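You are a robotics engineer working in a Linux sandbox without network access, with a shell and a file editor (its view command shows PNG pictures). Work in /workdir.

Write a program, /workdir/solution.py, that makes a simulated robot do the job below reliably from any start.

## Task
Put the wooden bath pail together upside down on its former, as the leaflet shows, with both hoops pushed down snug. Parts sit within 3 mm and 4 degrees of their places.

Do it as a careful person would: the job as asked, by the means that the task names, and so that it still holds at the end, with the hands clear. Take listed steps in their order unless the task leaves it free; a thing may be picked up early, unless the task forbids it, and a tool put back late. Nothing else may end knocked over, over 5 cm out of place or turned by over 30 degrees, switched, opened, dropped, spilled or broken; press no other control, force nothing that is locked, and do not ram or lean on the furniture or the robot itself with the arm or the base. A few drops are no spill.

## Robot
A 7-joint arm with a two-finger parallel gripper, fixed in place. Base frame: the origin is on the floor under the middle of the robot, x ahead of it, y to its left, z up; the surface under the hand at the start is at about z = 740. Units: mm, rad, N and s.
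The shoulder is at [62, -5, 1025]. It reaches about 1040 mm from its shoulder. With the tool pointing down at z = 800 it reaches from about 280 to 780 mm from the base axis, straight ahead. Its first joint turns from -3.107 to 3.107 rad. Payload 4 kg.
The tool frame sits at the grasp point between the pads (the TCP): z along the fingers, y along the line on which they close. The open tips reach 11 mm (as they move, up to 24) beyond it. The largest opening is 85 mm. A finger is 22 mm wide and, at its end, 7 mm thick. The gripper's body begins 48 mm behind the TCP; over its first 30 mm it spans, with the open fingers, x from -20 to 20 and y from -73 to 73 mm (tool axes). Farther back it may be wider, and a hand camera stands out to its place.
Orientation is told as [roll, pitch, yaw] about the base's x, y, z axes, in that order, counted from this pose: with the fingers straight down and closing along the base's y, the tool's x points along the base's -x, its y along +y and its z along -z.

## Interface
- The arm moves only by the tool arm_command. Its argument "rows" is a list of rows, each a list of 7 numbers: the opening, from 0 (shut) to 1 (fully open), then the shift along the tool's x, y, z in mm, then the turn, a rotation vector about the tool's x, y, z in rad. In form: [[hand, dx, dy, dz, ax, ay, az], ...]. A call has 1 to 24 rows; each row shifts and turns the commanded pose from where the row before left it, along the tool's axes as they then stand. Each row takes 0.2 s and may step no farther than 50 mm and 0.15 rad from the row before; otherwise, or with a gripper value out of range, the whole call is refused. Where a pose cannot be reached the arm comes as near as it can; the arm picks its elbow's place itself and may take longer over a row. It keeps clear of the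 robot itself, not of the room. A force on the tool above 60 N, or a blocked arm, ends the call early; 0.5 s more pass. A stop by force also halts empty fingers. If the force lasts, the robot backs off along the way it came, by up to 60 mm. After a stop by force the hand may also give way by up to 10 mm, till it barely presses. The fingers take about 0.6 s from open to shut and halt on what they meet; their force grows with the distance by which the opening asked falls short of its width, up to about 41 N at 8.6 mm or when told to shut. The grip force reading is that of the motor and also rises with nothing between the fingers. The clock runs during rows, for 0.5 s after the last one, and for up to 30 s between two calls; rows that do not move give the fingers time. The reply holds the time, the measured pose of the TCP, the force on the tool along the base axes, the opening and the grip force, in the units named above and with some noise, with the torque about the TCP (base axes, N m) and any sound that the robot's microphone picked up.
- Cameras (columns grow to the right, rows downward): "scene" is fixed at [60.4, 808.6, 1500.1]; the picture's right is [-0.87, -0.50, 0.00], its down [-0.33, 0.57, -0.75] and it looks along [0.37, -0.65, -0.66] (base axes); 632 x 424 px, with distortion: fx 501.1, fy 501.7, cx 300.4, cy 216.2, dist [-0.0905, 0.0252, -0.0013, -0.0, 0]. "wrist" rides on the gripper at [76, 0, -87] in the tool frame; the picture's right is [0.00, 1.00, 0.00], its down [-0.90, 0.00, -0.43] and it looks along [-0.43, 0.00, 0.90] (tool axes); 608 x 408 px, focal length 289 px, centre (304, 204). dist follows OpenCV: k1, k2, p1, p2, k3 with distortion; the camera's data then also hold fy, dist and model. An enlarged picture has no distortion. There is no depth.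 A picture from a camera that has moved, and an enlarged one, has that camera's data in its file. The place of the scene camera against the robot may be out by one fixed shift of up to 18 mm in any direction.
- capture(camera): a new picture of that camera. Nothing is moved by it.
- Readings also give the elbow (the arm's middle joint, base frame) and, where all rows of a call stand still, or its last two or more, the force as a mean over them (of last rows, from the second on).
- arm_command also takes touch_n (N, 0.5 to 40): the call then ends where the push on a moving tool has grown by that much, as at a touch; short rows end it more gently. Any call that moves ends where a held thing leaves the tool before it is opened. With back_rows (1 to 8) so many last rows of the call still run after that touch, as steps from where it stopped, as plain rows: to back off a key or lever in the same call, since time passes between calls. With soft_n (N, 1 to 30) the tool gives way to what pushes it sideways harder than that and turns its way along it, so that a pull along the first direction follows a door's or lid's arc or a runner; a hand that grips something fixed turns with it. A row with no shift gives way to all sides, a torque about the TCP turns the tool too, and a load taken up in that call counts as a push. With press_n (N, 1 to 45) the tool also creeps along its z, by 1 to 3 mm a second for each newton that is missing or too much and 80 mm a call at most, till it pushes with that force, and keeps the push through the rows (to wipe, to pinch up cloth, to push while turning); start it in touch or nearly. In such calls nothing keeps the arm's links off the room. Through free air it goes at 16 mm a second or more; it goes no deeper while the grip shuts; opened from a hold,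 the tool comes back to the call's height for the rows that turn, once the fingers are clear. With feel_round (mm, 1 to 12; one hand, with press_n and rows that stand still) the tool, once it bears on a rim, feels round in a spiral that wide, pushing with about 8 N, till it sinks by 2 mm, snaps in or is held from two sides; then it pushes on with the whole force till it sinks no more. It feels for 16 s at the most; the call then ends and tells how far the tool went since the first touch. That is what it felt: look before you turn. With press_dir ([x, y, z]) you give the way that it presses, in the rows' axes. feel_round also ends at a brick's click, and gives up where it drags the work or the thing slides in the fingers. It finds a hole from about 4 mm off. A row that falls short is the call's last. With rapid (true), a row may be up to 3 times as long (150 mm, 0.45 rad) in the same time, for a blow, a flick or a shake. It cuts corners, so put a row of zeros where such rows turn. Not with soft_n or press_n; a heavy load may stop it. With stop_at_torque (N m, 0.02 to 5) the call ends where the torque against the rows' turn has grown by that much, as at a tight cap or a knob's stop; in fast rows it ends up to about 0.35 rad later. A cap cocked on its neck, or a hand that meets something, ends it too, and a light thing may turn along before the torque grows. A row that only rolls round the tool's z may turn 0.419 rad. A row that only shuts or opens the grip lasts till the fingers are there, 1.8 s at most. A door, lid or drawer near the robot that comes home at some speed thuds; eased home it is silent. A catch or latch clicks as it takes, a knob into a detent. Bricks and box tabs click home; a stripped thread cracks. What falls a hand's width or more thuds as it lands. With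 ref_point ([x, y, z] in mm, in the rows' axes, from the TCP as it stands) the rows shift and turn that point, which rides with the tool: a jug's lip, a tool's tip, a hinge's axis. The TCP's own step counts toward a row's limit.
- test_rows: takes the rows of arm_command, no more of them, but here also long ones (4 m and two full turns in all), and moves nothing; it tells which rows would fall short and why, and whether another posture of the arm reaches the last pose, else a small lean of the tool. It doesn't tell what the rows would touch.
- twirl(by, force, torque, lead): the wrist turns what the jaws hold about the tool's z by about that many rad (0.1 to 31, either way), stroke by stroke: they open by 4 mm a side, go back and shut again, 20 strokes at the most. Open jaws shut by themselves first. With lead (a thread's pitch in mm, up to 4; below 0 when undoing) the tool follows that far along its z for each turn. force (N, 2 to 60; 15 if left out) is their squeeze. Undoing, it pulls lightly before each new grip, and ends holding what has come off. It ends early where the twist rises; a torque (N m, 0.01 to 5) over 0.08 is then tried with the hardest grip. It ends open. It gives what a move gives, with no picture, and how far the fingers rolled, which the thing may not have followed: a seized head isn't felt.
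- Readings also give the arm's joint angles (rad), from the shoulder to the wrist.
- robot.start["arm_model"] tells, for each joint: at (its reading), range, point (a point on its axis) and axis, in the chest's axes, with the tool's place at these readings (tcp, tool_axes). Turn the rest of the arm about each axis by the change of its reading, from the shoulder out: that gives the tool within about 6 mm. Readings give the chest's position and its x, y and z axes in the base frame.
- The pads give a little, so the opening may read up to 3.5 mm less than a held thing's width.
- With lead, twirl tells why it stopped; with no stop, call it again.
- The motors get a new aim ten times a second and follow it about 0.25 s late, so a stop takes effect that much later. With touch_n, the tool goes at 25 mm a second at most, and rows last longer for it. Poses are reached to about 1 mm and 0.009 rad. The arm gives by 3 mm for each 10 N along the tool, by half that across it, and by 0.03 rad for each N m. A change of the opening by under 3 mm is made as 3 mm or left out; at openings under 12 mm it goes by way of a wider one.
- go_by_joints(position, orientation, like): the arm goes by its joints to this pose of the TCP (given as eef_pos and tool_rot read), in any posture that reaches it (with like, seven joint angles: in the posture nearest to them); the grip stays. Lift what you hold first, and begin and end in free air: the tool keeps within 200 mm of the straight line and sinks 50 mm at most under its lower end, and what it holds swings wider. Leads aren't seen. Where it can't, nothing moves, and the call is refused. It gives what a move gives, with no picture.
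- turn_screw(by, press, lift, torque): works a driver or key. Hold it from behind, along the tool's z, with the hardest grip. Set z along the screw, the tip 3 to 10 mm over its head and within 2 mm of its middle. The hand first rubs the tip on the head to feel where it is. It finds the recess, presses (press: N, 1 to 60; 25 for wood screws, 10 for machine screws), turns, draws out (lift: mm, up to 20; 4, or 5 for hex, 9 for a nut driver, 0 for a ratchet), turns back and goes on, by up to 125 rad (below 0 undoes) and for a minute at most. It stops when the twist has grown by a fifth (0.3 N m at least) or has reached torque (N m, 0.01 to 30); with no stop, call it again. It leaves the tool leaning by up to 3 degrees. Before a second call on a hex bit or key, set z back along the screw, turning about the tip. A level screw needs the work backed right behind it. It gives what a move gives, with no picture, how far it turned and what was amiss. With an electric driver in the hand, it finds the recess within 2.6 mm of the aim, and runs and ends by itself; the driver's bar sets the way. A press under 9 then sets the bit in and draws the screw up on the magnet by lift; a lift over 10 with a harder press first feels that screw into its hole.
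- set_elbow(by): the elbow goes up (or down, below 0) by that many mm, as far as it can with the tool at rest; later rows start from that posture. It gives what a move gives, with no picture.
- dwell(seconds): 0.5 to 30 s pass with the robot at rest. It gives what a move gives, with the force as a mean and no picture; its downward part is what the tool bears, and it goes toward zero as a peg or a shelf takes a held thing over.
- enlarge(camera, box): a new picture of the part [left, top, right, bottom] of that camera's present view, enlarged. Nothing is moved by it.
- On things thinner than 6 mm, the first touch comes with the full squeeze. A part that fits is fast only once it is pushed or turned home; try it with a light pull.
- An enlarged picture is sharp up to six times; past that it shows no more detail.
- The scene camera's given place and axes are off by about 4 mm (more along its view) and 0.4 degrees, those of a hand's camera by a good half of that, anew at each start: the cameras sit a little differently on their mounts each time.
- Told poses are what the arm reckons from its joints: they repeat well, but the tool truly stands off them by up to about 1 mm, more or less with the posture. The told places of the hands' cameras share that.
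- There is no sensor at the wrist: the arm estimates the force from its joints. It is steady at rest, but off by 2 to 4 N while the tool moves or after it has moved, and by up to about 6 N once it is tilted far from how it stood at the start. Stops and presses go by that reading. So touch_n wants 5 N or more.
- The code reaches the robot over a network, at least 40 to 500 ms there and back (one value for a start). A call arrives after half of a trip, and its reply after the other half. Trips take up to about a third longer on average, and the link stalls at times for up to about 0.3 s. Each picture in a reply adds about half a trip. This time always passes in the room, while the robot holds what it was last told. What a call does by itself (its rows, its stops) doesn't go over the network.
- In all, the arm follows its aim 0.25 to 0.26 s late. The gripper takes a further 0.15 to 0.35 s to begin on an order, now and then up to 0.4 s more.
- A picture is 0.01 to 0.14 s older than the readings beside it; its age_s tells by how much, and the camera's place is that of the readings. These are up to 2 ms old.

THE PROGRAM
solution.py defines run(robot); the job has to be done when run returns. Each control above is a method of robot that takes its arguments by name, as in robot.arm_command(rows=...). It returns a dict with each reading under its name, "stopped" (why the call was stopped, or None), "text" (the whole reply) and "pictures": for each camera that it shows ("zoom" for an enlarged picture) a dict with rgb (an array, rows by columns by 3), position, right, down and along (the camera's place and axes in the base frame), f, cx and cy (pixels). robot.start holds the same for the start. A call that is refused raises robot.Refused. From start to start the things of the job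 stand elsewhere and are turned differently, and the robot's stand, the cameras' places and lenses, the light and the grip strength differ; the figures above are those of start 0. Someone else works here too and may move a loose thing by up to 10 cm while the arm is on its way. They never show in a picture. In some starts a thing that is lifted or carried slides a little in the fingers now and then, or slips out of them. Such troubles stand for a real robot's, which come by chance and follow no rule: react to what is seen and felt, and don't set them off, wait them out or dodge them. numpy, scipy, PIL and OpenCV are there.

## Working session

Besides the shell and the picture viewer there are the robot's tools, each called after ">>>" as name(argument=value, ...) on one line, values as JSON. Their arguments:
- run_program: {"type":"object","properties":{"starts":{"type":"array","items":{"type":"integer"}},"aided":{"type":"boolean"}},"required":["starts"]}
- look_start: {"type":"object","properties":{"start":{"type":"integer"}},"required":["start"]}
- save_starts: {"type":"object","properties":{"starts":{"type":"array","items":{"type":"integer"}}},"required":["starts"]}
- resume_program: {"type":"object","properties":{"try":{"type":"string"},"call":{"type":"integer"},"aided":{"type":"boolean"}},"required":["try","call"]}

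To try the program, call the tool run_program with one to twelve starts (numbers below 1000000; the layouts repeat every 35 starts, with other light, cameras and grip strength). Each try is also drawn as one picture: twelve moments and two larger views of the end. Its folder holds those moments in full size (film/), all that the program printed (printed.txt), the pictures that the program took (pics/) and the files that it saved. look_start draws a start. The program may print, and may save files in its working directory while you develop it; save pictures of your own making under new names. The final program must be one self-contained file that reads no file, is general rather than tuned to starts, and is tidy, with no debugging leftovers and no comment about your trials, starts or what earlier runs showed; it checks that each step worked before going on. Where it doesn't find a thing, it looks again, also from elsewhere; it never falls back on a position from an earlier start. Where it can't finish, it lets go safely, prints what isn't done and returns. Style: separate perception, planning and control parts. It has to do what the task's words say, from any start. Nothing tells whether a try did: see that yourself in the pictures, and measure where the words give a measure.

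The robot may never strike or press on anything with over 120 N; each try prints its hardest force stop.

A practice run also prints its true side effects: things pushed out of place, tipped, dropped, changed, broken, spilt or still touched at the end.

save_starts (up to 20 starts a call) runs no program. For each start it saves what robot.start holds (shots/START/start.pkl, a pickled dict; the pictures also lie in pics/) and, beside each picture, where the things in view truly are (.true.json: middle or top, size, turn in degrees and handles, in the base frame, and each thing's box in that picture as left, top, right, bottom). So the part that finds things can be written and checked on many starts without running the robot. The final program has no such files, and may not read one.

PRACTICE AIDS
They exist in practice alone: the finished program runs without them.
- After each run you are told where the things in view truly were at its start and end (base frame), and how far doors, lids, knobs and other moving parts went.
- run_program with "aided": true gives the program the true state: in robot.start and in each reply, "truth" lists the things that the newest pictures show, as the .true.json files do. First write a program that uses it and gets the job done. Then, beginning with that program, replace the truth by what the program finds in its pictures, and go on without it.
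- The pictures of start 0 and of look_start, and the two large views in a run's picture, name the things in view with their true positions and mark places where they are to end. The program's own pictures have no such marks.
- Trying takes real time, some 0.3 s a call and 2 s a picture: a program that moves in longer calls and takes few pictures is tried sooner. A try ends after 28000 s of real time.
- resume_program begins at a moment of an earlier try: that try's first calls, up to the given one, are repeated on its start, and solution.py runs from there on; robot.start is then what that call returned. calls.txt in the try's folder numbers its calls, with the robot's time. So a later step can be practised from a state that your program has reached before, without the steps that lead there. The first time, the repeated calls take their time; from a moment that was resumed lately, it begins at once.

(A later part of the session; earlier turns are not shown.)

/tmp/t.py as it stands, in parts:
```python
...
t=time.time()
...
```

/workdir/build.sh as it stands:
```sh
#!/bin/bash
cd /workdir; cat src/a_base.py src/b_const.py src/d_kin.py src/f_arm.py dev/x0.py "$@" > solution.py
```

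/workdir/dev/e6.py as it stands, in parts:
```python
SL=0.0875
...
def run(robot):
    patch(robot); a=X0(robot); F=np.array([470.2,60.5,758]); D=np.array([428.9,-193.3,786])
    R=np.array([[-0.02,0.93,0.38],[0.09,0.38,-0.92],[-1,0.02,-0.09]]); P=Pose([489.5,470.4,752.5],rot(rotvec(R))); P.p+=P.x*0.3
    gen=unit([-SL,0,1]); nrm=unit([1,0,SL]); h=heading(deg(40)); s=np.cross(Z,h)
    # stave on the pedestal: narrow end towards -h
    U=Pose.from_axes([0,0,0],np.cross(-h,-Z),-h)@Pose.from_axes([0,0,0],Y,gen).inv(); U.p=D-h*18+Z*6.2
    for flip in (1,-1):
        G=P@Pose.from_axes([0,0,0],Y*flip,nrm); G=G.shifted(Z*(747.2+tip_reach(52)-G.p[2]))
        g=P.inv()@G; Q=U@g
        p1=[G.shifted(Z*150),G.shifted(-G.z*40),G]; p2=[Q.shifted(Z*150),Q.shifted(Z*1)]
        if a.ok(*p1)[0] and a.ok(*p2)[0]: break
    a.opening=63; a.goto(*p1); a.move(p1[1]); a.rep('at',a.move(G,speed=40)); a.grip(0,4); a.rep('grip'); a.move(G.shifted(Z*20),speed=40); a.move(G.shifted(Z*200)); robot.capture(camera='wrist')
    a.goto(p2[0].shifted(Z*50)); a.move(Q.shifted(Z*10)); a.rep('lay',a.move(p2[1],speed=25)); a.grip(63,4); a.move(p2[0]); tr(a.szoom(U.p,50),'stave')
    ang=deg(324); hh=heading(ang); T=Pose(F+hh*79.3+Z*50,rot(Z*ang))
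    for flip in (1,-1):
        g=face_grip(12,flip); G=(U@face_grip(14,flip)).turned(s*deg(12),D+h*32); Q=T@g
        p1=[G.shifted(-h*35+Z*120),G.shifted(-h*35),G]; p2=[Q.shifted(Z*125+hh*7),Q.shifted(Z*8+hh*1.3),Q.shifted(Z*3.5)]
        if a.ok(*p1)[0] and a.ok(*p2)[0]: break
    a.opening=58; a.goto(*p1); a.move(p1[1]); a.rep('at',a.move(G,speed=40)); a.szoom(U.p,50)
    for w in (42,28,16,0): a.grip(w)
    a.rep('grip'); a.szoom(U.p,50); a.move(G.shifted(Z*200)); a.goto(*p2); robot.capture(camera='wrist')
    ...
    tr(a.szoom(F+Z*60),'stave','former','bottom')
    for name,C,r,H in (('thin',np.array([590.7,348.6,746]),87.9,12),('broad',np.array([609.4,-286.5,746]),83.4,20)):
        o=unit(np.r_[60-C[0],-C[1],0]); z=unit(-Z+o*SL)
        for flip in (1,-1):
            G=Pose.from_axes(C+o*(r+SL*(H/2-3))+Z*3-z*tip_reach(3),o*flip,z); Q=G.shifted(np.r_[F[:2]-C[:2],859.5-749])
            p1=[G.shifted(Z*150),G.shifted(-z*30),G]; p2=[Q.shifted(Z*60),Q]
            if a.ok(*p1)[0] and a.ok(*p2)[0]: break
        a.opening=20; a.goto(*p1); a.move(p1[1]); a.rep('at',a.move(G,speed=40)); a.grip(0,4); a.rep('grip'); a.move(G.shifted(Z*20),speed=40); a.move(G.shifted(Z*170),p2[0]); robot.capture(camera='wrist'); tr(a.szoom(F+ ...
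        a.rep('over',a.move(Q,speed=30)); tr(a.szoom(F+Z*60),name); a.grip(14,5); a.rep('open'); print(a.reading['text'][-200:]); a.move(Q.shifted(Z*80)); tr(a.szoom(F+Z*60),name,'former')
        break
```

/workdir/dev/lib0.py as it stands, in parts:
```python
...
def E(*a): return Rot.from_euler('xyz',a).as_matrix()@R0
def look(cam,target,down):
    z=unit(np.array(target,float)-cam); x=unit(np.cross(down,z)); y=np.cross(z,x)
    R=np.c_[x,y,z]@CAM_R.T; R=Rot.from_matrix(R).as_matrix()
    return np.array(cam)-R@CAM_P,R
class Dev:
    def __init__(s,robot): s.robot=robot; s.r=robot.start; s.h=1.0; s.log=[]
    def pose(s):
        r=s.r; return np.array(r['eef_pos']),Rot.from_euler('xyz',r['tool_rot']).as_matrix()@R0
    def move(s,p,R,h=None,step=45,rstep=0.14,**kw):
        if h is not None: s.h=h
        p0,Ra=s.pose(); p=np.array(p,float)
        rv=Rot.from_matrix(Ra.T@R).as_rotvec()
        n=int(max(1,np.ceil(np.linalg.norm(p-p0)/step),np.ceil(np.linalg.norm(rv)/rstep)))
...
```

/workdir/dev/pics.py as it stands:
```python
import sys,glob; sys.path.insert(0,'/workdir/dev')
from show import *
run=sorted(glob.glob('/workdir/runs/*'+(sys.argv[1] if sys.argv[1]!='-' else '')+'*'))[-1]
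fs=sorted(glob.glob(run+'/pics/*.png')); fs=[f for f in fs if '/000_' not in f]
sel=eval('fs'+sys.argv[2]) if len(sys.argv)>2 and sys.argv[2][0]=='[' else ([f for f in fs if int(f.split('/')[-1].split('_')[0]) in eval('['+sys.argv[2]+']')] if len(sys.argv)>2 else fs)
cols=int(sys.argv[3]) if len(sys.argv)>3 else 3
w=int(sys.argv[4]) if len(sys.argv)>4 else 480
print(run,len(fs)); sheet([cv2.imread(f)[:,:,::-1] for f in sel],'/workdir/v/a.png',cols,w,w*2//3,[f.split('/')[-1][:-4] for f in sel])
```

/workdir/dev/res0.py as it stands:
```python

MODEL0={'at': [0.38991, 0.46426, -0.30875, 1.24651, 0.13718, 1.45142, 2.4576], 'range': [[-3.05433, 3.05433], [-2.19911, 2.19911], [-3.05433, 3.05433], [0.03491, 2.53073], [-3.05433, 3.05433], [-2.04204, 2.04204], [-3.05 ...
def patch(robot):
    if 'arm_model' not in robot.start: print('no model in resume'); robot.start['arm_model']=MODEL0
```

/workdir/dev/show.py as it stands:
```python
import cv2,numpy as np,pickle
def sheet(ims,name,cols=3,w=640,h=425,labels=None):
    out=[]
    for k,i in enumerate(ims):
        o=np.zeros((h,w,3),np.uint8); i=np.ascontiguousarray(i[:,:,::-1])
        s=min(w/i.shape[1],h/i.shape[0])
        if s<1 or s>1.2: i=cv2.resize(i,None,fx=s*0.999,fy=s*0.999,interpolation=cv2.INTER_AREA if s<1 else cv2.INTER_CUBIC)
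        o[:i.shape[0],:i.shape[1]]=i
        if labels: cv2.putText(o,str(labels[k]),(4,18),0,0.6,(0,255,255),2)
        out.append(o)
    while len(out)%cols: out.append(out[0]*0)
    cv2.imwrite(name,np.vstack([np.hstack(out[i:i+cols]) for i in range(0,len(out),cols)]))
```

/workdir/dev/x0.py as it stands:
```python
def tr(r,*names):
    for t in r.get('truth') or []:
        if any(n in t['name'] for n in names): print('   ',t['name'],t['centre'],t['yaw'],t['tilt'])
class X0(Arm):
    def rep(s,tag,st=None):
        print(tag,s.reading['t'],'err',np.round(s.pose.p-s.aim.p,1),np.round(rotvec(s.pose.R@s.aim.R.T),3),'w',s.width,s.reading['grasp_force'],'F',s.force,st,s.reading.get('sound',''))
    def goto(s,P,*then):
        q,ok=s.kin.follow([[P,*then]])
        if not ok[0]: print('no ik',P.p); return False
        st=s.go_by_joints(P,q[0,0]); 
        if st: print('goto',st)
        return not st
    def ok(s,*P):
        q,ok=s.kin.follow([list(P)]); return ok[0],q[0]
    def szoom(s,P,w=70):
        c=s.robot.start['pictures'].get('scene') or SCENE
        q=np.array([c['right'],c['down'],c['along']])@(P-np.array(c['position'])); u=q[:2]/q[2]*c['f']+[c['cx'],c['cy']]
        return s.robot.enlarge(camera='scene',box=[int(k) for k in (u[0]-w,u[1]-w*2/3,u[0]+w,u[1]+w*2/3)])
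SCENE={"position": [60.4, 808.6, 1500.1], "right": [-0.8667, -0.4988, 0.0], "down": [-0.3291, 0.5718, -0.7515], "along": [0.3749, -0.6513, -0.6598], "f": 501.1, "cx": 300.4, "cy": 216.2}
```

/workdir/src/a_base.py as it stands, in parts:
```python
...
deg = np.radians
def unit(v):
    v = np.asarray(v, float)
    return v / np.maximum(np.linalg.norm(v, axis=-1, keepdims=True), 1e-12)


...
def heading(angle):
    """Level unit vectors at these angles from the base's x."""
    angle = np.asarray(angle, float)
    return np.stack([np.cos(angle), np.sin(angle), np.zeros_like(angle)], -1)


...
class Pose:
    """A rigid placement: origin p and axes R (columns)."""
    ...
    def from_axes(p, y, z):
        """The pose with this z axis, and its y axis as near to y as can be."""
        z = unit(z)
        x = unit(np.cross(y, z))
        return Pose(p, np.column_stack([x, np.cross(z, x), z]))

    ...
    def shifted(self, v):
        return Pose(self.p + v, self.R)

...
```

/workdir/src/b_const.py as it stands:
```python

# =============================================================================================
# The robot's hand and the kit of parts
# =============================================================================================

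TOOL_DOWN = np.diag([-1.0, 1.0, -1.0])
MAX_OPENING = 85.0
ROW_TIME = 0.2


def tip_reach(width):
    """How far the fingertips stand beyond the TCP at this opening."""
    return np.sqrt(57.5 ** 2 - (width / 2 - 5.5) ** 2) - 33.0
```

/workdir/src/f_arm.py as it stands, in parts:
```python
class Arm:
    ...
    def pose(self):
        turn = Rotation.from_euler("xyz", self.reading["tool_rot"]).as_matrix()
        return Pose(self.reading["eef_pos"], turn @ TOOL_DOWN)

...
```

View /workdir/v/a.png

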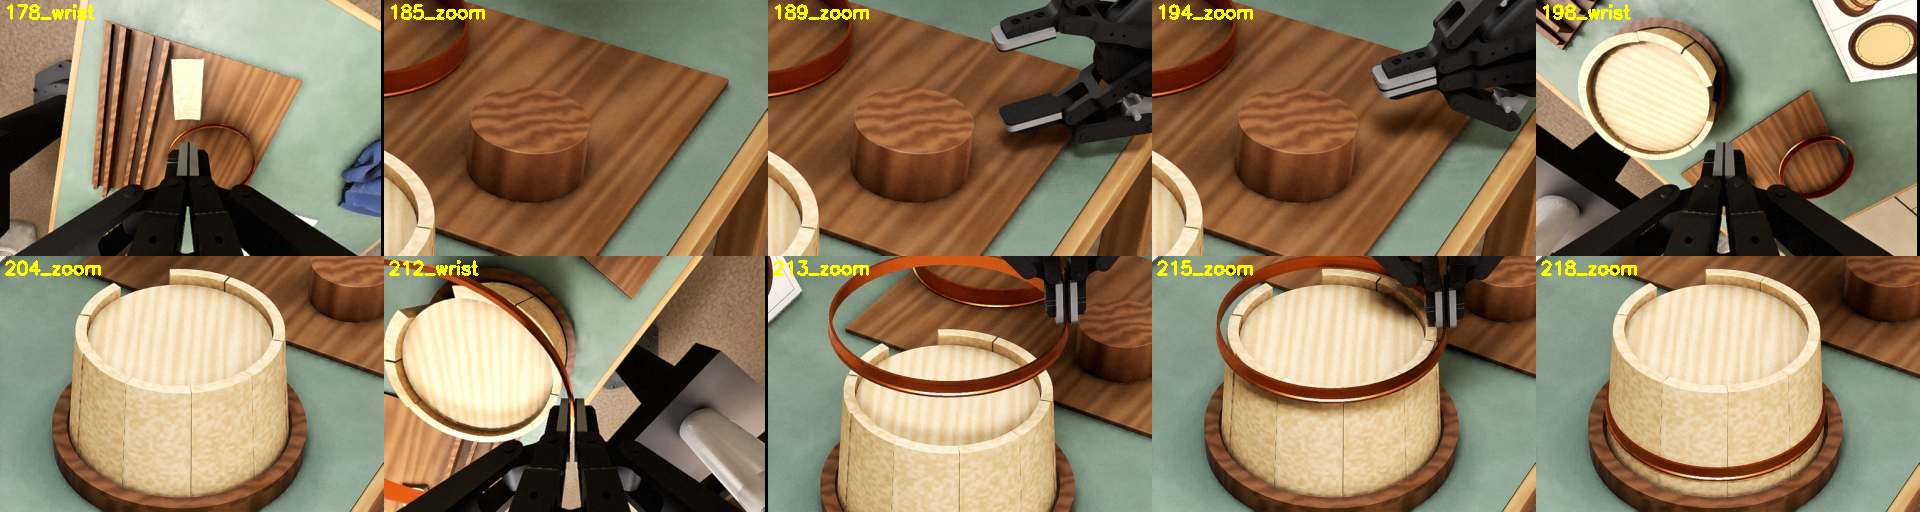

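```bash
cd /workdir; python3 - <<'E'
s=open('dev/e6.py').read()
s=s.replace("G=P@Pose.from_axes([0,0,0],Y*flip,nrm)","G=P@Pose.from_axes([0,0,26],Y*flip,nrm)").replace("a.opening=63","a.opening=60")
s=s.replace("tr(a.szoom(U.p,50),'stave')","a.szoom(U.p,50)")
s=s.replace("        break\n" if False else "name,'former')\n        break\n","""name,'former')
        z0=[t for t in a.szoom(F+Z*60)['truth'] if name in t['name']][0]['centre'][2]+H/2
        for force in (8,25):
          for az in (180,60,-60):
            o=heading(deg(az)); z=unit(-Z-o*np.tan(deg(13)))
            for flip in (1,-1):
                P=Pose.from_axes([0,0,0],np.cross(Z,o)*flip,z); P.p=np.r_[F[:2],z0]+o*(89.6-SL*(z0-758)+0.6)-z*tip_reach(0)+P.x*np.sign(P.x@o)*11
                up=unit(Z-o*SL); p1=[P.shifted(Z*130+o*3),P.shifted(up*12+o*2),P.shifted(up*5),P.shifted(-up*14)]
                if a.ok(*p1)[0] and P.x@o>0: break
            a.opening=0; a.goto(*p1); a.move(*p1[1:3],speed=100); st=a.move(p1[3],speed=15,touch_n=force); a.rep(f'push {az} {force} dz {a.pose.p[2]-P.p[2]:.1f}',st)
            tr(a.szoom(F+Z*60),name); a.move(p1[1],p1[0])
        tr(a.szoom(F+Z*60),'hoop','former','stave','bottom')
    cam=np.array([690,-10,990.]); p,R=look(cam,[815,-5,815],Z); 
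    if a.goto(Pose(p+Z*40,R)): a.move(Pose(p,R)); robot.capture(camera='wrist'); robot.enlarge(camera='wrist',box=[150,60,450,260])
""")
open('dev/e6.py','w').write(s)
l=open('dev/lib0.py').read()
open('dev/res0.py','a').write(l[l.index('CAM_P='):l.index('def E(')]+l[l.index('def look'):l.index('class Dev')].replace('Rot.','Rotation.'))
E
./build.sh dev/res0.py dev/e6.py
```

```text
(no output)
```

>>> resume_program(try="runs/011_start0", call=136, aided=true)

```text
start 0: the program ran to its end; ended at 580 s after 117 calls; force stops 4, the hardest at 85 N; side effects: none; picture: runs/013_start0/film.png
truly, at the start (base frame, mm): pail former middle [470.0, 60.0, 789.0], turned -96.0 degrees; pail bottom middle [429.0, -194.0, 791.0], turned -91.0 degrees; pail stave middle [371.0, 489.0, 796.0], turned -173.0 degrees; pail stave middle [378.0, 426.0, 796.0], turned -173.0 degrees; pail stave middle [386.0, 364.0, 796.0], turned -173.0 degrees; pail stave middle [393.0, 301.0, 796.0], turned -173.0 degrees; pail stave middle [401.0, 239.0, 796.0], turned -173.0 degrees; pail stave middle [430.0, 496.0, 796.0], turned -173.0 degrees; pail stave middle [438.0, 434.0, 796.0], turned -173.0 degrees; pail stave middle [490.0, 470.0, 752.0], turned 112.0 degrees; pail stave middle [453.0, 308.0, 796.0], turned -173.0 degrees; pail stave middle [460.0, 246.0, 796.0], turned -173.0 degrees; thin copper hoop middle [591.0, 348.0, 752.0], turned -83.0 degrees; broad copper hoop middle [609.0, -287.0, 756.0], turned -158.0 degrees; stave rack middle [521.0, 380.0, 758.0], turned -83.0 degrees
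truly, at the end (base frame, mm): pail former middle [470.0, 60.0, 789.0], turned -96.0 degrees; pail bottom middle [471.0, 60.0, 843.0], turned -79.0 degrees; pail stave middle [410.0, 110.0, 808.0], turned 140.0 degrees; pail stave middle [451.0, 136.0, 808.0], turned 104.0 degrees; pail stave middle [500.0, 133.0, 808.0], turned 68.0 degrees; pail stave middle [537.0, 102.0, 808.0], turned 32.0 degrees; pail stave middle [549.0, 55.0, 808.0], turned -3.0 degrees; pail stave middle [493.0, -15.0, 808.0], turned -74.0 degrees; pail stave middle [423.0, -72.0, 761.0], turned 75.0 degrees; pail stave middle [526.0, 225.0, 752.0], turned 126.0 degrees; pail stave middle [404.0, 18.0, 808.0], turned -148.0 degrees; pail stave middle [392.0, 65.0, 808.0], turned 177.0 degrees; thin copper hoop middle [471.0, 60.0, 782.0], turned -83.0 degrees; broad copper hoop middle [471.0, 60.0, 828.0], turned -158.0 degrees; hoop board middle [513.0, -240.0, 763.0], turned -91.0 degrees; bath pail leaflet middle [838.0, 72.0, 873.0], turned -87.0 degrees
 position: [-0.1, -0.1, 1024.7]
chest axes: [[1.0, 0.0, 0.0], [0.0, 1.0, 0.0], [0.0, 0.0, 1.0]]
stops so far: 4, the hardest at 85 N
    pail former [470.0, 60.0, 789.0] -96.0 0
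    broad copper hoop [471.0, 60.0, 833.0] -157.0 1
no ik [368.26743633  60.5        994.14071435]
push 180 8 dz -3.6 507.4 err [0. 0. 0.] [0. 0. 0.] w 0.0 31.1 F [-1.2 -0.6  1.3] stopped in row 6: the force on the tool changed by as much as was asked; the commanded pose now lies on the row's line, as far along as the tool got 
    broad copper hoop [470.0, 60.0, 830.0] -158.0 1
push 60 8 dz -4.2 525.8 err [0. 0. 0.] [0. 0. 0.] w 0.0 31.1 F [-0.7  2.2  0.1] stopped in row 7: the force on the tool changed by as much as was asked; the commanded pose now lies on the row's line, as far along as the tool got 
    broad copper hoop [470.0, 60.0, 830.0] -158.0 1
push -60 8 dz -3.7 537.6 err [0. 0. 0.] [0. 0. 0.] w 0.0 31.4 F [-1.5  0.5  0.7] stopped in row 7: the force on the tool changed by as much as was asked; the commanded pose now lies on the row's line, as far along as the tool got 
    broad copper hoop [470.0, 60.0, 830.0] -158.0 0
no ik [368.26743633  60.5        994.14071435]
push 180 25 dz -4.8 546.7 err [0. 0. 0.] [0. 0. 0.] w 0.0 30.7 F [-2.6 -0.8  3.9] stopped in row 7: the force on the tool changed by as much as was asked; the commanded pose now lies on the row's line, as far along as the tool got 
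    broad copper hoop [470.0, 60.0, 829.0] -158.0 1
push 60 25 dz -5.4 564.9 err [-0.2 -0.5  8.5] [-0.005 -0.003 -0.004] w 0.0 30.7 F [-3.1 -1.3 14.3] None 
    broad copper hoop [470.0, 60.0, 829.0] -158.0 0
push -60 25 dz -5.8 577.0 err [-0.4  0.4  8.1] [0.013 0.002 0.004] w 0.0 30.8 F [-3.5  0.6 15.2] None 
    broad copper hoop [471.0, 60.0, 828.0] -158.0 0
    pail former [470.0, 60.0, 789.0] -96.0 0
    pail bottom [471.0, 60.0, 843.0] -79.0 0
    pail stave [410.0, 110.0, 808.0] 140.0 0
    pail stave [451.0, 136.0, 808.0] 104.0 0
    pail stave [500.0, 133.0, 808.0] 68.0 0
    pail stave [537.0, 102.0, 808.0] 32.0 0
    pail stave [549.0, 55.0, 808.0] -3.0 0
    pail stave [493.0, -15.0, 808.0] -74.0 0
    pail stave [423.0, -72.0, 761.0] 75.0 106
    pail stave [526.0, 225.0, 752.0] 126.0 85
    pail stave [404.0, 18.0, 808.0] -148.0 0
    pail stave [392.0, 65.0, 808.0] 177.0 0
    thin copper hoop [471.0, 60.0, 782.0] -83.0 1
    broad copper hoop [471.0, 60.0, 828.0] -158.0 1
    hoop board [513.0, -240.0, 763.0] -91.0 0
no ik [780.56748142  -6.37730074 957.36793161]
```

```bash
cd /workdir; grep -v 'pail stave' runs/013_start0/printed.txt | head -42 | cut -c1-170; python3 dev/pics.py - "[2:7]+fs[10:12]+fs[17:18]+fs[19:21]+fs[22:24]+fs[-3:]" 5 384
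```

```text
at 327.3 err [-0.2 -0.2 -0.3] [ 0.001  0.002 -0.001] w 60.8 0.0 F [0.7 0.6 1.6] None 
grip 329.3 err [-0.3 -0.3 -0.2] [ 0.001  0.002 -0.001] w 51.5 40.6 F [0.8 0.5 1.7] None 
goto the held thing left the tool; the commanded pose is now the measured one
lay 341.3 err [2.1 8.6 0.6] [0.007 0.006 0.015] w 0.0 33.2 F [-1.8  1.5  7.9] None 
at 354.0 err [-0.2 -0.7  0.5] [ 0.001  0.002 -0.002] w 58.2 0.0 F [-2.8 -1.1  1.9] None 
grip 361.8 err [ 0.3 -0.3  0.3] [ 0.001  0.002 -0.002] w 0.0 33.0 F [-2.9 -0.8  2.1] None 
in 372.1 err [ 0.3  0.  -0. ] [ 0.002  0.003 -0.005] w 0.0 32.7 F [-0.3 -0.8  0.5] None 
seat 373.2 err [-0.5 -0.3 -0.7] [0.002 0.003 0.003] w 0.0 33.3 F [-0.2 -0.7  0.2] None 
    pail former [470.0, 60.0, 789.0] -96.0 0
    pail bottom [470.0, 60.0, 843.0] -61.0 0
at 389.9 err [-0.7 -0.3 -0.7] [-0.001 -0.001 -0.003] w 19.8 0.1 F [ 0.6  0.6 -0.8] None 
grip 392.0 err [-0.6 -0.2 -0.2] [-0.001 -0.001 -0.003] w 3.5 36.5 F [ 0.5  0.6 -0.7] None 
    thin copper hoop [471.0, 62.0, 922.0] -83.0 0
over 401.3 err [-0.3  0.3 -0.6] [-0.002  0.001 -0.003] w 3.5 36.6 F [ 0.2  0.4 -0.1] None 
    thin copper hoop [470.0, 61.0, 861.0] -83.0 0
open 404.1 err [ 0.   0.3 -0.3] [-0.001 -0.001 -0.003] w 14.1 0.1 F [0.1 0.3 0.4] None 
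36, -1.049]
elbow: [204.1, 20.0, 1419.9]
joints allow a turn about the tool's z of: [3.316, -5.411]
chest position: [-0.1, -0.1, 1024.7]
chest axes: [[1.0, 0.0, 0.0], [0.0, 1.0, 0.0], [0.0, 0.0, 1.0]]
    pail former [470.0, 60.0, 789.0] -96.0 0
    thin copper hoop [470.0, 60.0, 783.0] -82.0 1
no ik [363.54243633  60.5        940.14071435]
push 180 8 dz 69.2 411.4 err [0. 0. 0.] [0. 0. 0.] w 0.0 33.4 F [-1.9 -0.7  3.5] stopped in row 3: the force on the tool changed by as much as was asked; the commanded po
    thin copper hoop [470.0, 60.0, 783.0] -82.0 1
push 60 8 dz -1.1 427.9 err [0. 0. 0.] [0. 0. 0.] w 0.0 33.0 F [-0.7  1.2 -1.3] stopped in row 6: the force on the tool changed by as much as was asked; the commanded pos
    thin copper hoop [470.0, 60.0, 783.0] -83.0 0
push -60 8 dz -0.9 439.7 err [0. 0. 0.] [0. 0. 0.] w 0.0 33.3 F [-0.2 -1.1 -0.8] stopped in row 5: the force on the tool changed by as much as was asked; the commanded po
    thin copper hoop [470.0, 60.0, 782.0] -83.0 0
no ik [363.54243633  60.5        940.14071435]
push 180 25 dz 63.6 447.6 err [0. 0. 0.] [0. 0. 0.] w 0.0 32.7 F [-1.  -0.4  1.7] stopped in row 6: the force on the tool changed by as much as was asked; the commanded p
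    thin copper hoop [470.0, 60.0, 783.0] -83.0 0
push 60 25 dz -4.1 463.9 err [-0.1 -0.5  9.8] [-0.006 -0.001 -0.003] w 0.0 30.8 F [-4.9 -0.6 17.7] None 
    thin copper hoop [471.0, 60.0, 782.0] -83.0 1
push -60 25 dz -4.2 475.9 err [-0.   0.1  9.7] [0.009 0.003 0.006] w 0.0 30.8 F [-6.2  0.8 20. ] None 
    thin copper hoop [471.0, 60.0, 781.0] -83.0 1
    pail former [470.0, 60.0, 789.0] -96.0 0
    pail bottom [471.0, 60.0, 843.0] -78.0 0
    thin copper hoop [471.0, 60.0, 781.0] -83.0 1
    broad copper hoop [609.0, -287.0, 756.0] -158.0 0
    hoop board [513.0, -240.0, 763.0] -91.0 0
/workdir/runs/013_start0 31
```

View /workdir/v/a.png

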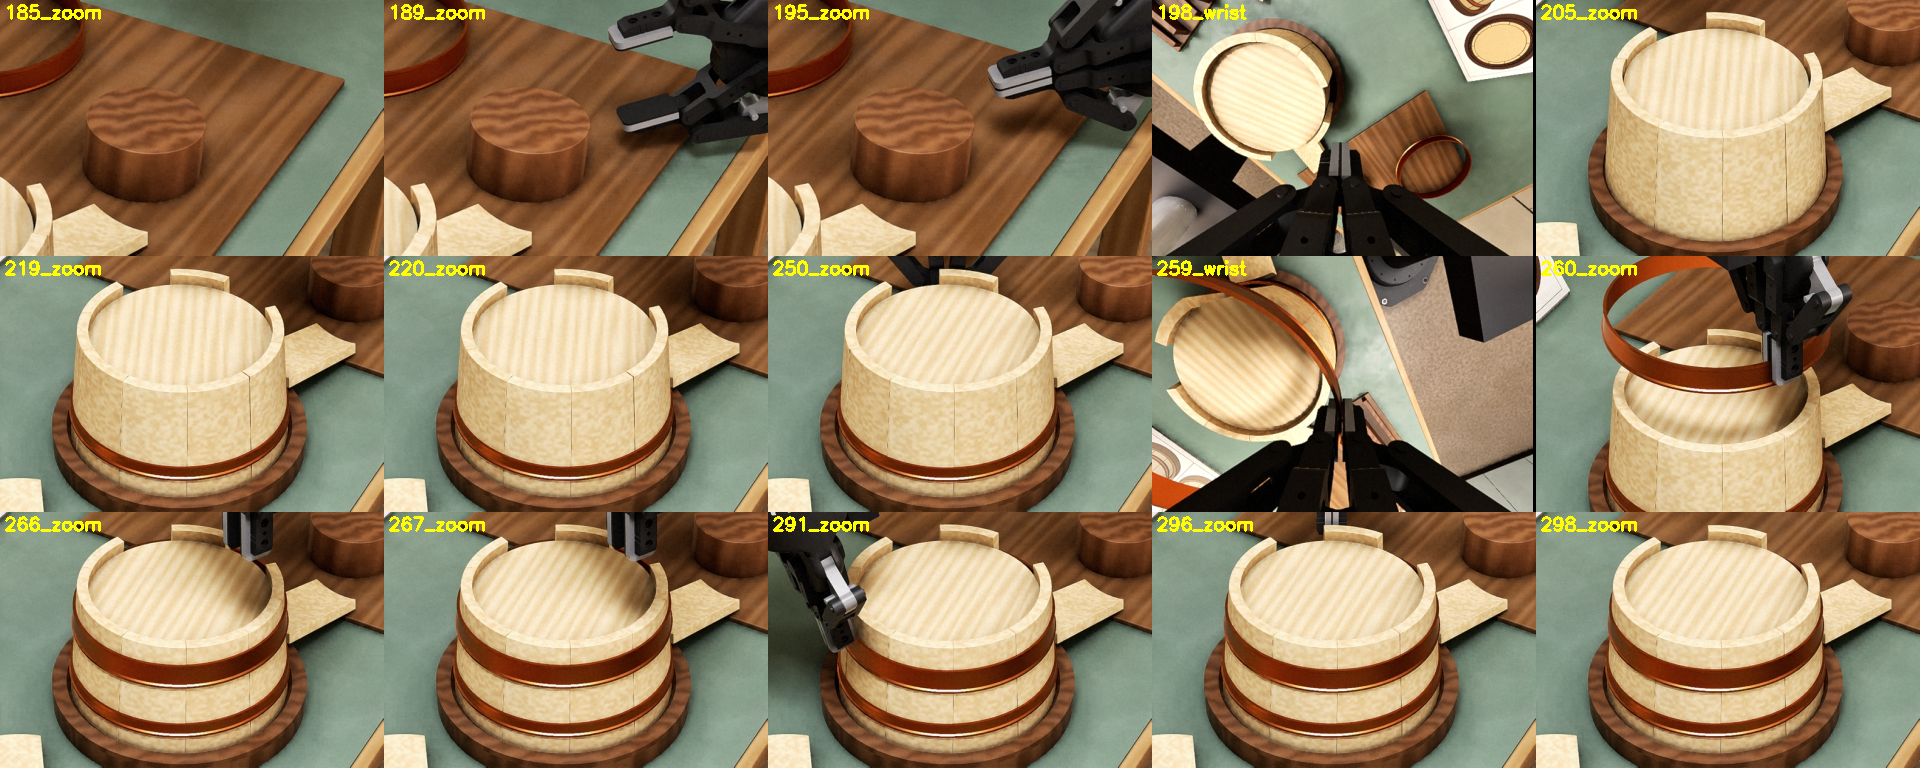

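```bash
cd /workdir && ls && ls src dev runs && cat build.sh && cat src/a_base.py src/b_const.py
```

```text
build.sh
dev
montage.py
pics
runs
shots
solution.py
src
start0
v
dev:
e1.py
e2.py
e3.py
e4.py
e5.py
e6.py
geo0.py
lib0.py
m0.npy
m1.py
m2.py
m3.py
pics.py
res0.py
show.py
t_kin.py
x0.py

runs:
002_start1
004_start0
005_start0
006_start0
007_start0
008_start0
009_start0
010_start0
011_start0
012_start0
013_start0

src:
a_base.py
b_const.py
d_kin.py
f_arm.py
#!/bin/bash
cd /workdir; cat src/a_base.py src/b_const.py src/d_kin.py src/f_arm.py dev/x0.py "$@" > solution.py
"""Puts the wooden bath pail together upside down on its former.

The order is the leaflet's: the bottom goes on the former, ten staves go round it one beside
the other, then the thin hoop and the broad hoop are laid over them and pushed down.
Staves that lie about are first stood up in the rack. Units are mm, rad, N and s.
"""
from dataclasses import dataclass, field

import cv2
import numpy as np
from scipy.ndimage import gaussian_filter1d
from scipy.spatial.transform import Rotation

# =============================================================================================
# Geometry
# =============================================================================================

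X, Y, Z = np.eye(3)
deg = np.radians


def unit(v):
    v = np.asarray(v, float)
    return v / np.maximum(np.linalg.norm(v, axis=-1, keepdims=True), 1e-12)


def rot(vector):
    return Rotation.from_rotvec(vector).as_matrix()


def rotvec(matrix):
    return Rotation.from_matrix(matrix).as_rotvec()


def heading(angle):
    """Level unit vectors at these angles from the base's x."""
    angle = np.asarray(angle, float)
    return np.stack([np.cos(angle), np.sin(angle), np.zeros_like(angle)], -1)


def bearing(v):
    return np.arctan2(v[..., 1], v[..., 0])


def wrap(angle):
    return (angle + np.pi) % (2 * np.pi) - np.pi


def angle_between(a, b):
    return np.arccos(np.clip(np.sum(unit(a) * unit(b), -1), -1, 1))


class Pose:
    """A rigid placement: origin p and axes R (columns)."""

    def __init__(self, p=(0, 0, 0), R=None):
        self.p = np.array(p, float)
        self.R = np.eye(3) if R is None else np.array(R, float)

    @staticmethod
    def from_axes(p, y, z):
        """The pose with this z axis, and its y axis as near to y as can be."""
        z = unit(z)
        x = unit(np.cross(y, z))
        return Pose(p, np.column_stack([x, np.cross(z, x), z]))

    def __matmul__(self, other):
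        return Pose(self.R @ other.p + self.p, self.R @ other.R)

    def inv(self):
        return Pose(-self.R.T @ self.p, self.R.T)

    def apply(self, points):
        return np.asarray(points, float) @ self.R.T + self.p

    def local(self, points):
        return (np.asarray(points, float) - self.p) @ self.R

    def shifted(self, v):
        return Pose(self.p + v, self.R)

    def turned(self, vector, about=None):
        about = self.p if about is None else np.asarray(about, float)
        turn = rot(vector)
        return Pose(about + turn @ (self.p - about), turn @ self.R)

    def towards(self, other, share):
        turn = rotvec(other.R @ self.R.T)
        return Pose(self.p + share * (other.p - self.p), rot(share * turn) @ self.R)

    def gap(self, other):
        """Distance and angle to the other pose."""
        return np.linalg.norm(other.p - self.p), np.linalg.norm(rotvec(other.R @ self.R.T))

    x = property(lambda self: self.R[:, 0])
    y = property(lambda self: self.R[:, 1])
    z = property(lambda self: self.R[:, 2])


# =============================================================================================
# The robot's hand and the kit of parts
# =============================================================================================

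TOOL_DOWN = np.diag([-1.0, 1.0, -1.0])
MAX_OPENING = 85.0
ROW_TIME = 0.2


def tip_reach(width):
    """How far the fingertips stand beyond the TCP at this opening."""
    return np.sqrt(57.5 ** 2 - (width / 2 - 5.5) ** 2) - 33.0
```

```bash
cd /workdir && cat src/d_kin.py src/f_arm.py dev/x0.py
```

```text
class Kinematics:
    """The arm's chain from the robot's own model; all methods take many postures at once."""

    def __init__(self, start):
        model = start["arm_model"]
        chest = Pose(start["chest position"], np.array(start["chest axes"]).T)
        self.at = np.array(model["at"])
        self.low, self.high = np.array(model["range"]).T
        self.points = chest.apply(model["point"])
        self.axes = unit(np.array(model["axis"]) @ chest.R.T)
        self.tool = chest @ Pose(model["tcp"], rot(rotvec(np.array(model["tool_axes"]).T)))
        self.cross = np.array([np.cross(np.eye(3), a) for a in self.axes])
        tip, turn, points, _ = self.forward(np.zeros((1, 7)))
        self.upright = turn[0]
        self.shoulder = np.array([*points[0, 0, :2], points[0, 1, 2]])
        self.upper_arm, self.forearm = np.diff(points[0, [1, 3, 5], 2])
        self.hand = tip[0, 2] - points[0, 5, 2]

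    def forward(self, q):
        """Tool positions and axes, and each joint's point and axis."""
        turn = np.tile(np.eye(3), (len(q), 1, 1))
        shift = np.zeros((len(q), 3))
        points, axes = np.empty((2, len(q), 7, 3))
        for j in range(7):
            points[:, j] = turn @ self.points[j] + shift
            axes[:, j] = turn @ self.axes[j]
            a = (q[:, j] - self.at[j])[:, None, None]
            K = self.cross[j]
            turn = turn @ (np.eye(3) + np.sin(a) * K + (1 - np.cos(a)) * (K @ K))
            shift = points[:, j] - turn @ self.points[j]
        return turn @ self.tool.p + shift, turn @ self.tool.R, points, axes

    def seeds(self, p, R, flipped):
        """Elbow-up postures close to the poses, with the wrist bent one way or the other."""
        wrist = p - self.hand * R[:, :, 2] - self.shoulder
        a, b = self.upper_arm, self.forearm
        reach = np.clip(np.linalg.norm(wrist, axis=1), abs(a - b) + 1, a + b - 1)
        q = np.zeros((len(p), 7))
        q[:, 0] = bearing(wrist)
        q[:, 3] = np.arccos((reach ** 2 - a ** 2 - b ** 2) / (2 * a * b))
        q[:, 1] = (np.arctan2(np.hypot(wrist[:, 0], wrist[:, 1]), wrist[:, 2])
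                   - np.arctan2(b * np.sin(q[:, 3]), a + b * np.cos(q[:, 3])))
        arm = Rotation.from_euler("ZY", np.column_stack([q[:, 0], q[:, 1] + q[:, 3]])).as_matrix()
        M = arm.transpose(0, 2, 1) @ R @ self.upright.T
        sign = np.where(flipped, -1.0, 1.0)
        q[:, 4] = -np.arctan2(sign * M[:, 1, 2], sign * M[:, 0, 2])
        q[:, 5] = sign * np.arccos(np.clip(M[:, 2, 2], -1, 1))
        q[:, 6] = -np.arctan2(sign * M[:, 2, 1], -sign * M[:, 2, 0])
        return q

    def solve(self, p, R, q, rounds=12):
        """Postures near q that reach the poses, and whether they do so with room to spare."""
        room = np.array([0.2, 0.15, 0.2, 0.16, 0.2, 0.06, 0.15])
        q = np.clip(q, self.low + room, self.high - room)
        for _ in range(rounds + 1):
            tip, turn, points, axes = self.forward(q)
            error = np.hstack([(p - tip) / 300, rotvec(R @ turn.transpose(0, 2, 1))])
            J = np.concatenate([np.cross(axes, tip[:, None] - points) / 300, axes], 2)
            normal = J.transpose(0, 2, 1) @ J + 3e-4 * np.eye(6)
            step = (J @ np.linalg.solve(normal, error[:, :, None]))[:, :, 0]
            step /= np.maximum(1, np.abs(step).max(1, keepdims=True) / 0.4)
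            q = np.clip(q + step, self.low + room, self.high - room)
        return q, np.linalg.norm(error, axis=1) < 0.004

    def follow(self, paths, flipped=False):
        """Postures along each of many equally long lists of poses, and which lists can be followed."""
        good = np.ones(len(paths), bool)
        track = []
        for poses in zip(*paths):
            p, R = np.array([a.p for a in poses]), np.array([a.R for a in poses])
            q, reached = self.solve(p, R, track[-1] if track else self.seeds(p, R, flipped))
            good &= reached
            track.append(q)
        return np.stack(track, 1), good


class Arm:
    """Moves the tool by poses in the base frame and keeps track of the commanded pose."""

    def __init__(self, robot):
        self.robot = robot
        self.reading = robot.start
        self.kin = Kinematics(robot.start)
        self.aim = self.pose
        self.opening = float(min(self.width, MAX_OPENING))

    @property
    def pose(self):
        turn = Rotation.from_euler("xyz", self.reading["tool_rot"]).as_matrix()
        return Pose(self.reading["eef_pos"], turn @ TOOL_DOWN)

    width = property(lambda self: self.reading["grip_width"])
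    force = property(lambda self: np.array(self.reading["contact_force"]))
    joints = property(lambda self: np.array(self.reading["joint angles"]))

    def send(self, poses, **options):
        """Runs one row to each pose. Returns why the motion stopped early, or None."""
        for first in range(0, len(poses), 24):
            rows, aim = [], self.aim
            for pose in poses[first:first + 24]:
                step = aim.inv() @ pose
                rows.append([self.opening / MAX_OPENING, *map(float, step.p), *map(float, rotvec(step.R))])
                aim = pose
            self.reading = self.robot.arm_command(rows=rows, **options)
            stopped = self.reading["stopped"]
            distance, angle = aim.gap(self.pose)
            if not stopped and (distance > 12 or angle > 0.08):
                stopped = "fell short"
            self.aim = self.pose if stopped else aim
            if stopped:
                return stopped
        return None

    def move(self, *targets, speed=150, **options):
        """Goes through the targets on straight lines at this speed."""
        poses, start = [], self.aim
        for target in targets:
            distance, angle = start.gap(target)
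            count = int(np.ceil(max(distance / (ROW_TIME * speed), angle / min(0.14, speed / 700), 1)))
            poses += [start.towards(target, (k + 1) / count) for k in range(count)]
            start = target
        return self.send(poses, **options)

    def grip(self, opening, wait=3):
        """Sets the jaws' opening and gives them time. Returns the width that they come to."""
        self.opening = float(np.clip(opening, 0, MAX_OPENING))
        self.send([self.aim] * wait)
        return self.width

    def go_by_joints(self, target, joints):
        orientation = Rotation.from_matrix(target.R @ TOOL_DOWN.T).as_euler("xyz")
        try:
            self.reading = self.robot.go_by_joints(
                position=target.p.tolist(), orientation=orientation.tolist(), like=joints.tolist())
        except self.robot.Refused:
            return "refused"
        self.aim = self.pose if self.reading["stopped"] else target
        return self.reading["stopped"]

def tr(r,*names):
    for t in r.get('truth') or []:
        if any(n in t['name'] for n in names): print('   ',t['name'],t['centre'],t['yaw'],t['tilt'])
class X0(Arm):
    def rep(s,tag,st=None):
        print(tag,s.reading['t'],'err',np.round(s.pose.p-s.aim.p,1),np.round(rotvec(s.pose.R@s.aim.R.T),3),'w',s.width,s.reading['grasp_force'],'F',s.force,st,s.reading.get('sound',''))
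    def goto(s,P,*then):
        q,ok=s.kin.follow([[P,*then]])
        if not ok[0]: print('no ik',P.p); return False
        st=s.go_by_joints(P,q[0,0]); 
        if st: print('goto',st)
        return not st
    def ok(s,*P):
        q,ok=s.kin.follow([list(P)]); return ok[0],q[0]
    def szoom(s,P,w=70):
        c=s.robot.start['pictures'].get('scene') or SCENE
        q=np.array([c['right'],c['down'],c['along']])@(P-np.array(c['position'])); u=q[:2]/q[2]*c['f']+[c['cx'],c['cy']]
        return s.robot.enlarge(camera='scene',box=[int(k) for k in (u[0]-w,u[1]-w*2/3,u[0]+w,u[1]+w*2/3)])
SCENE={"position": [60.4, 808.6, 1500.1], "right": [-0.8667, -0.4988, 0.0], "down": [-0.3291, 0.5718, -0.7515], "along": [0.3749, -0.6513, -0.6598], "f": 501.1, "cx": 300.4, "cy": 216.2}
```

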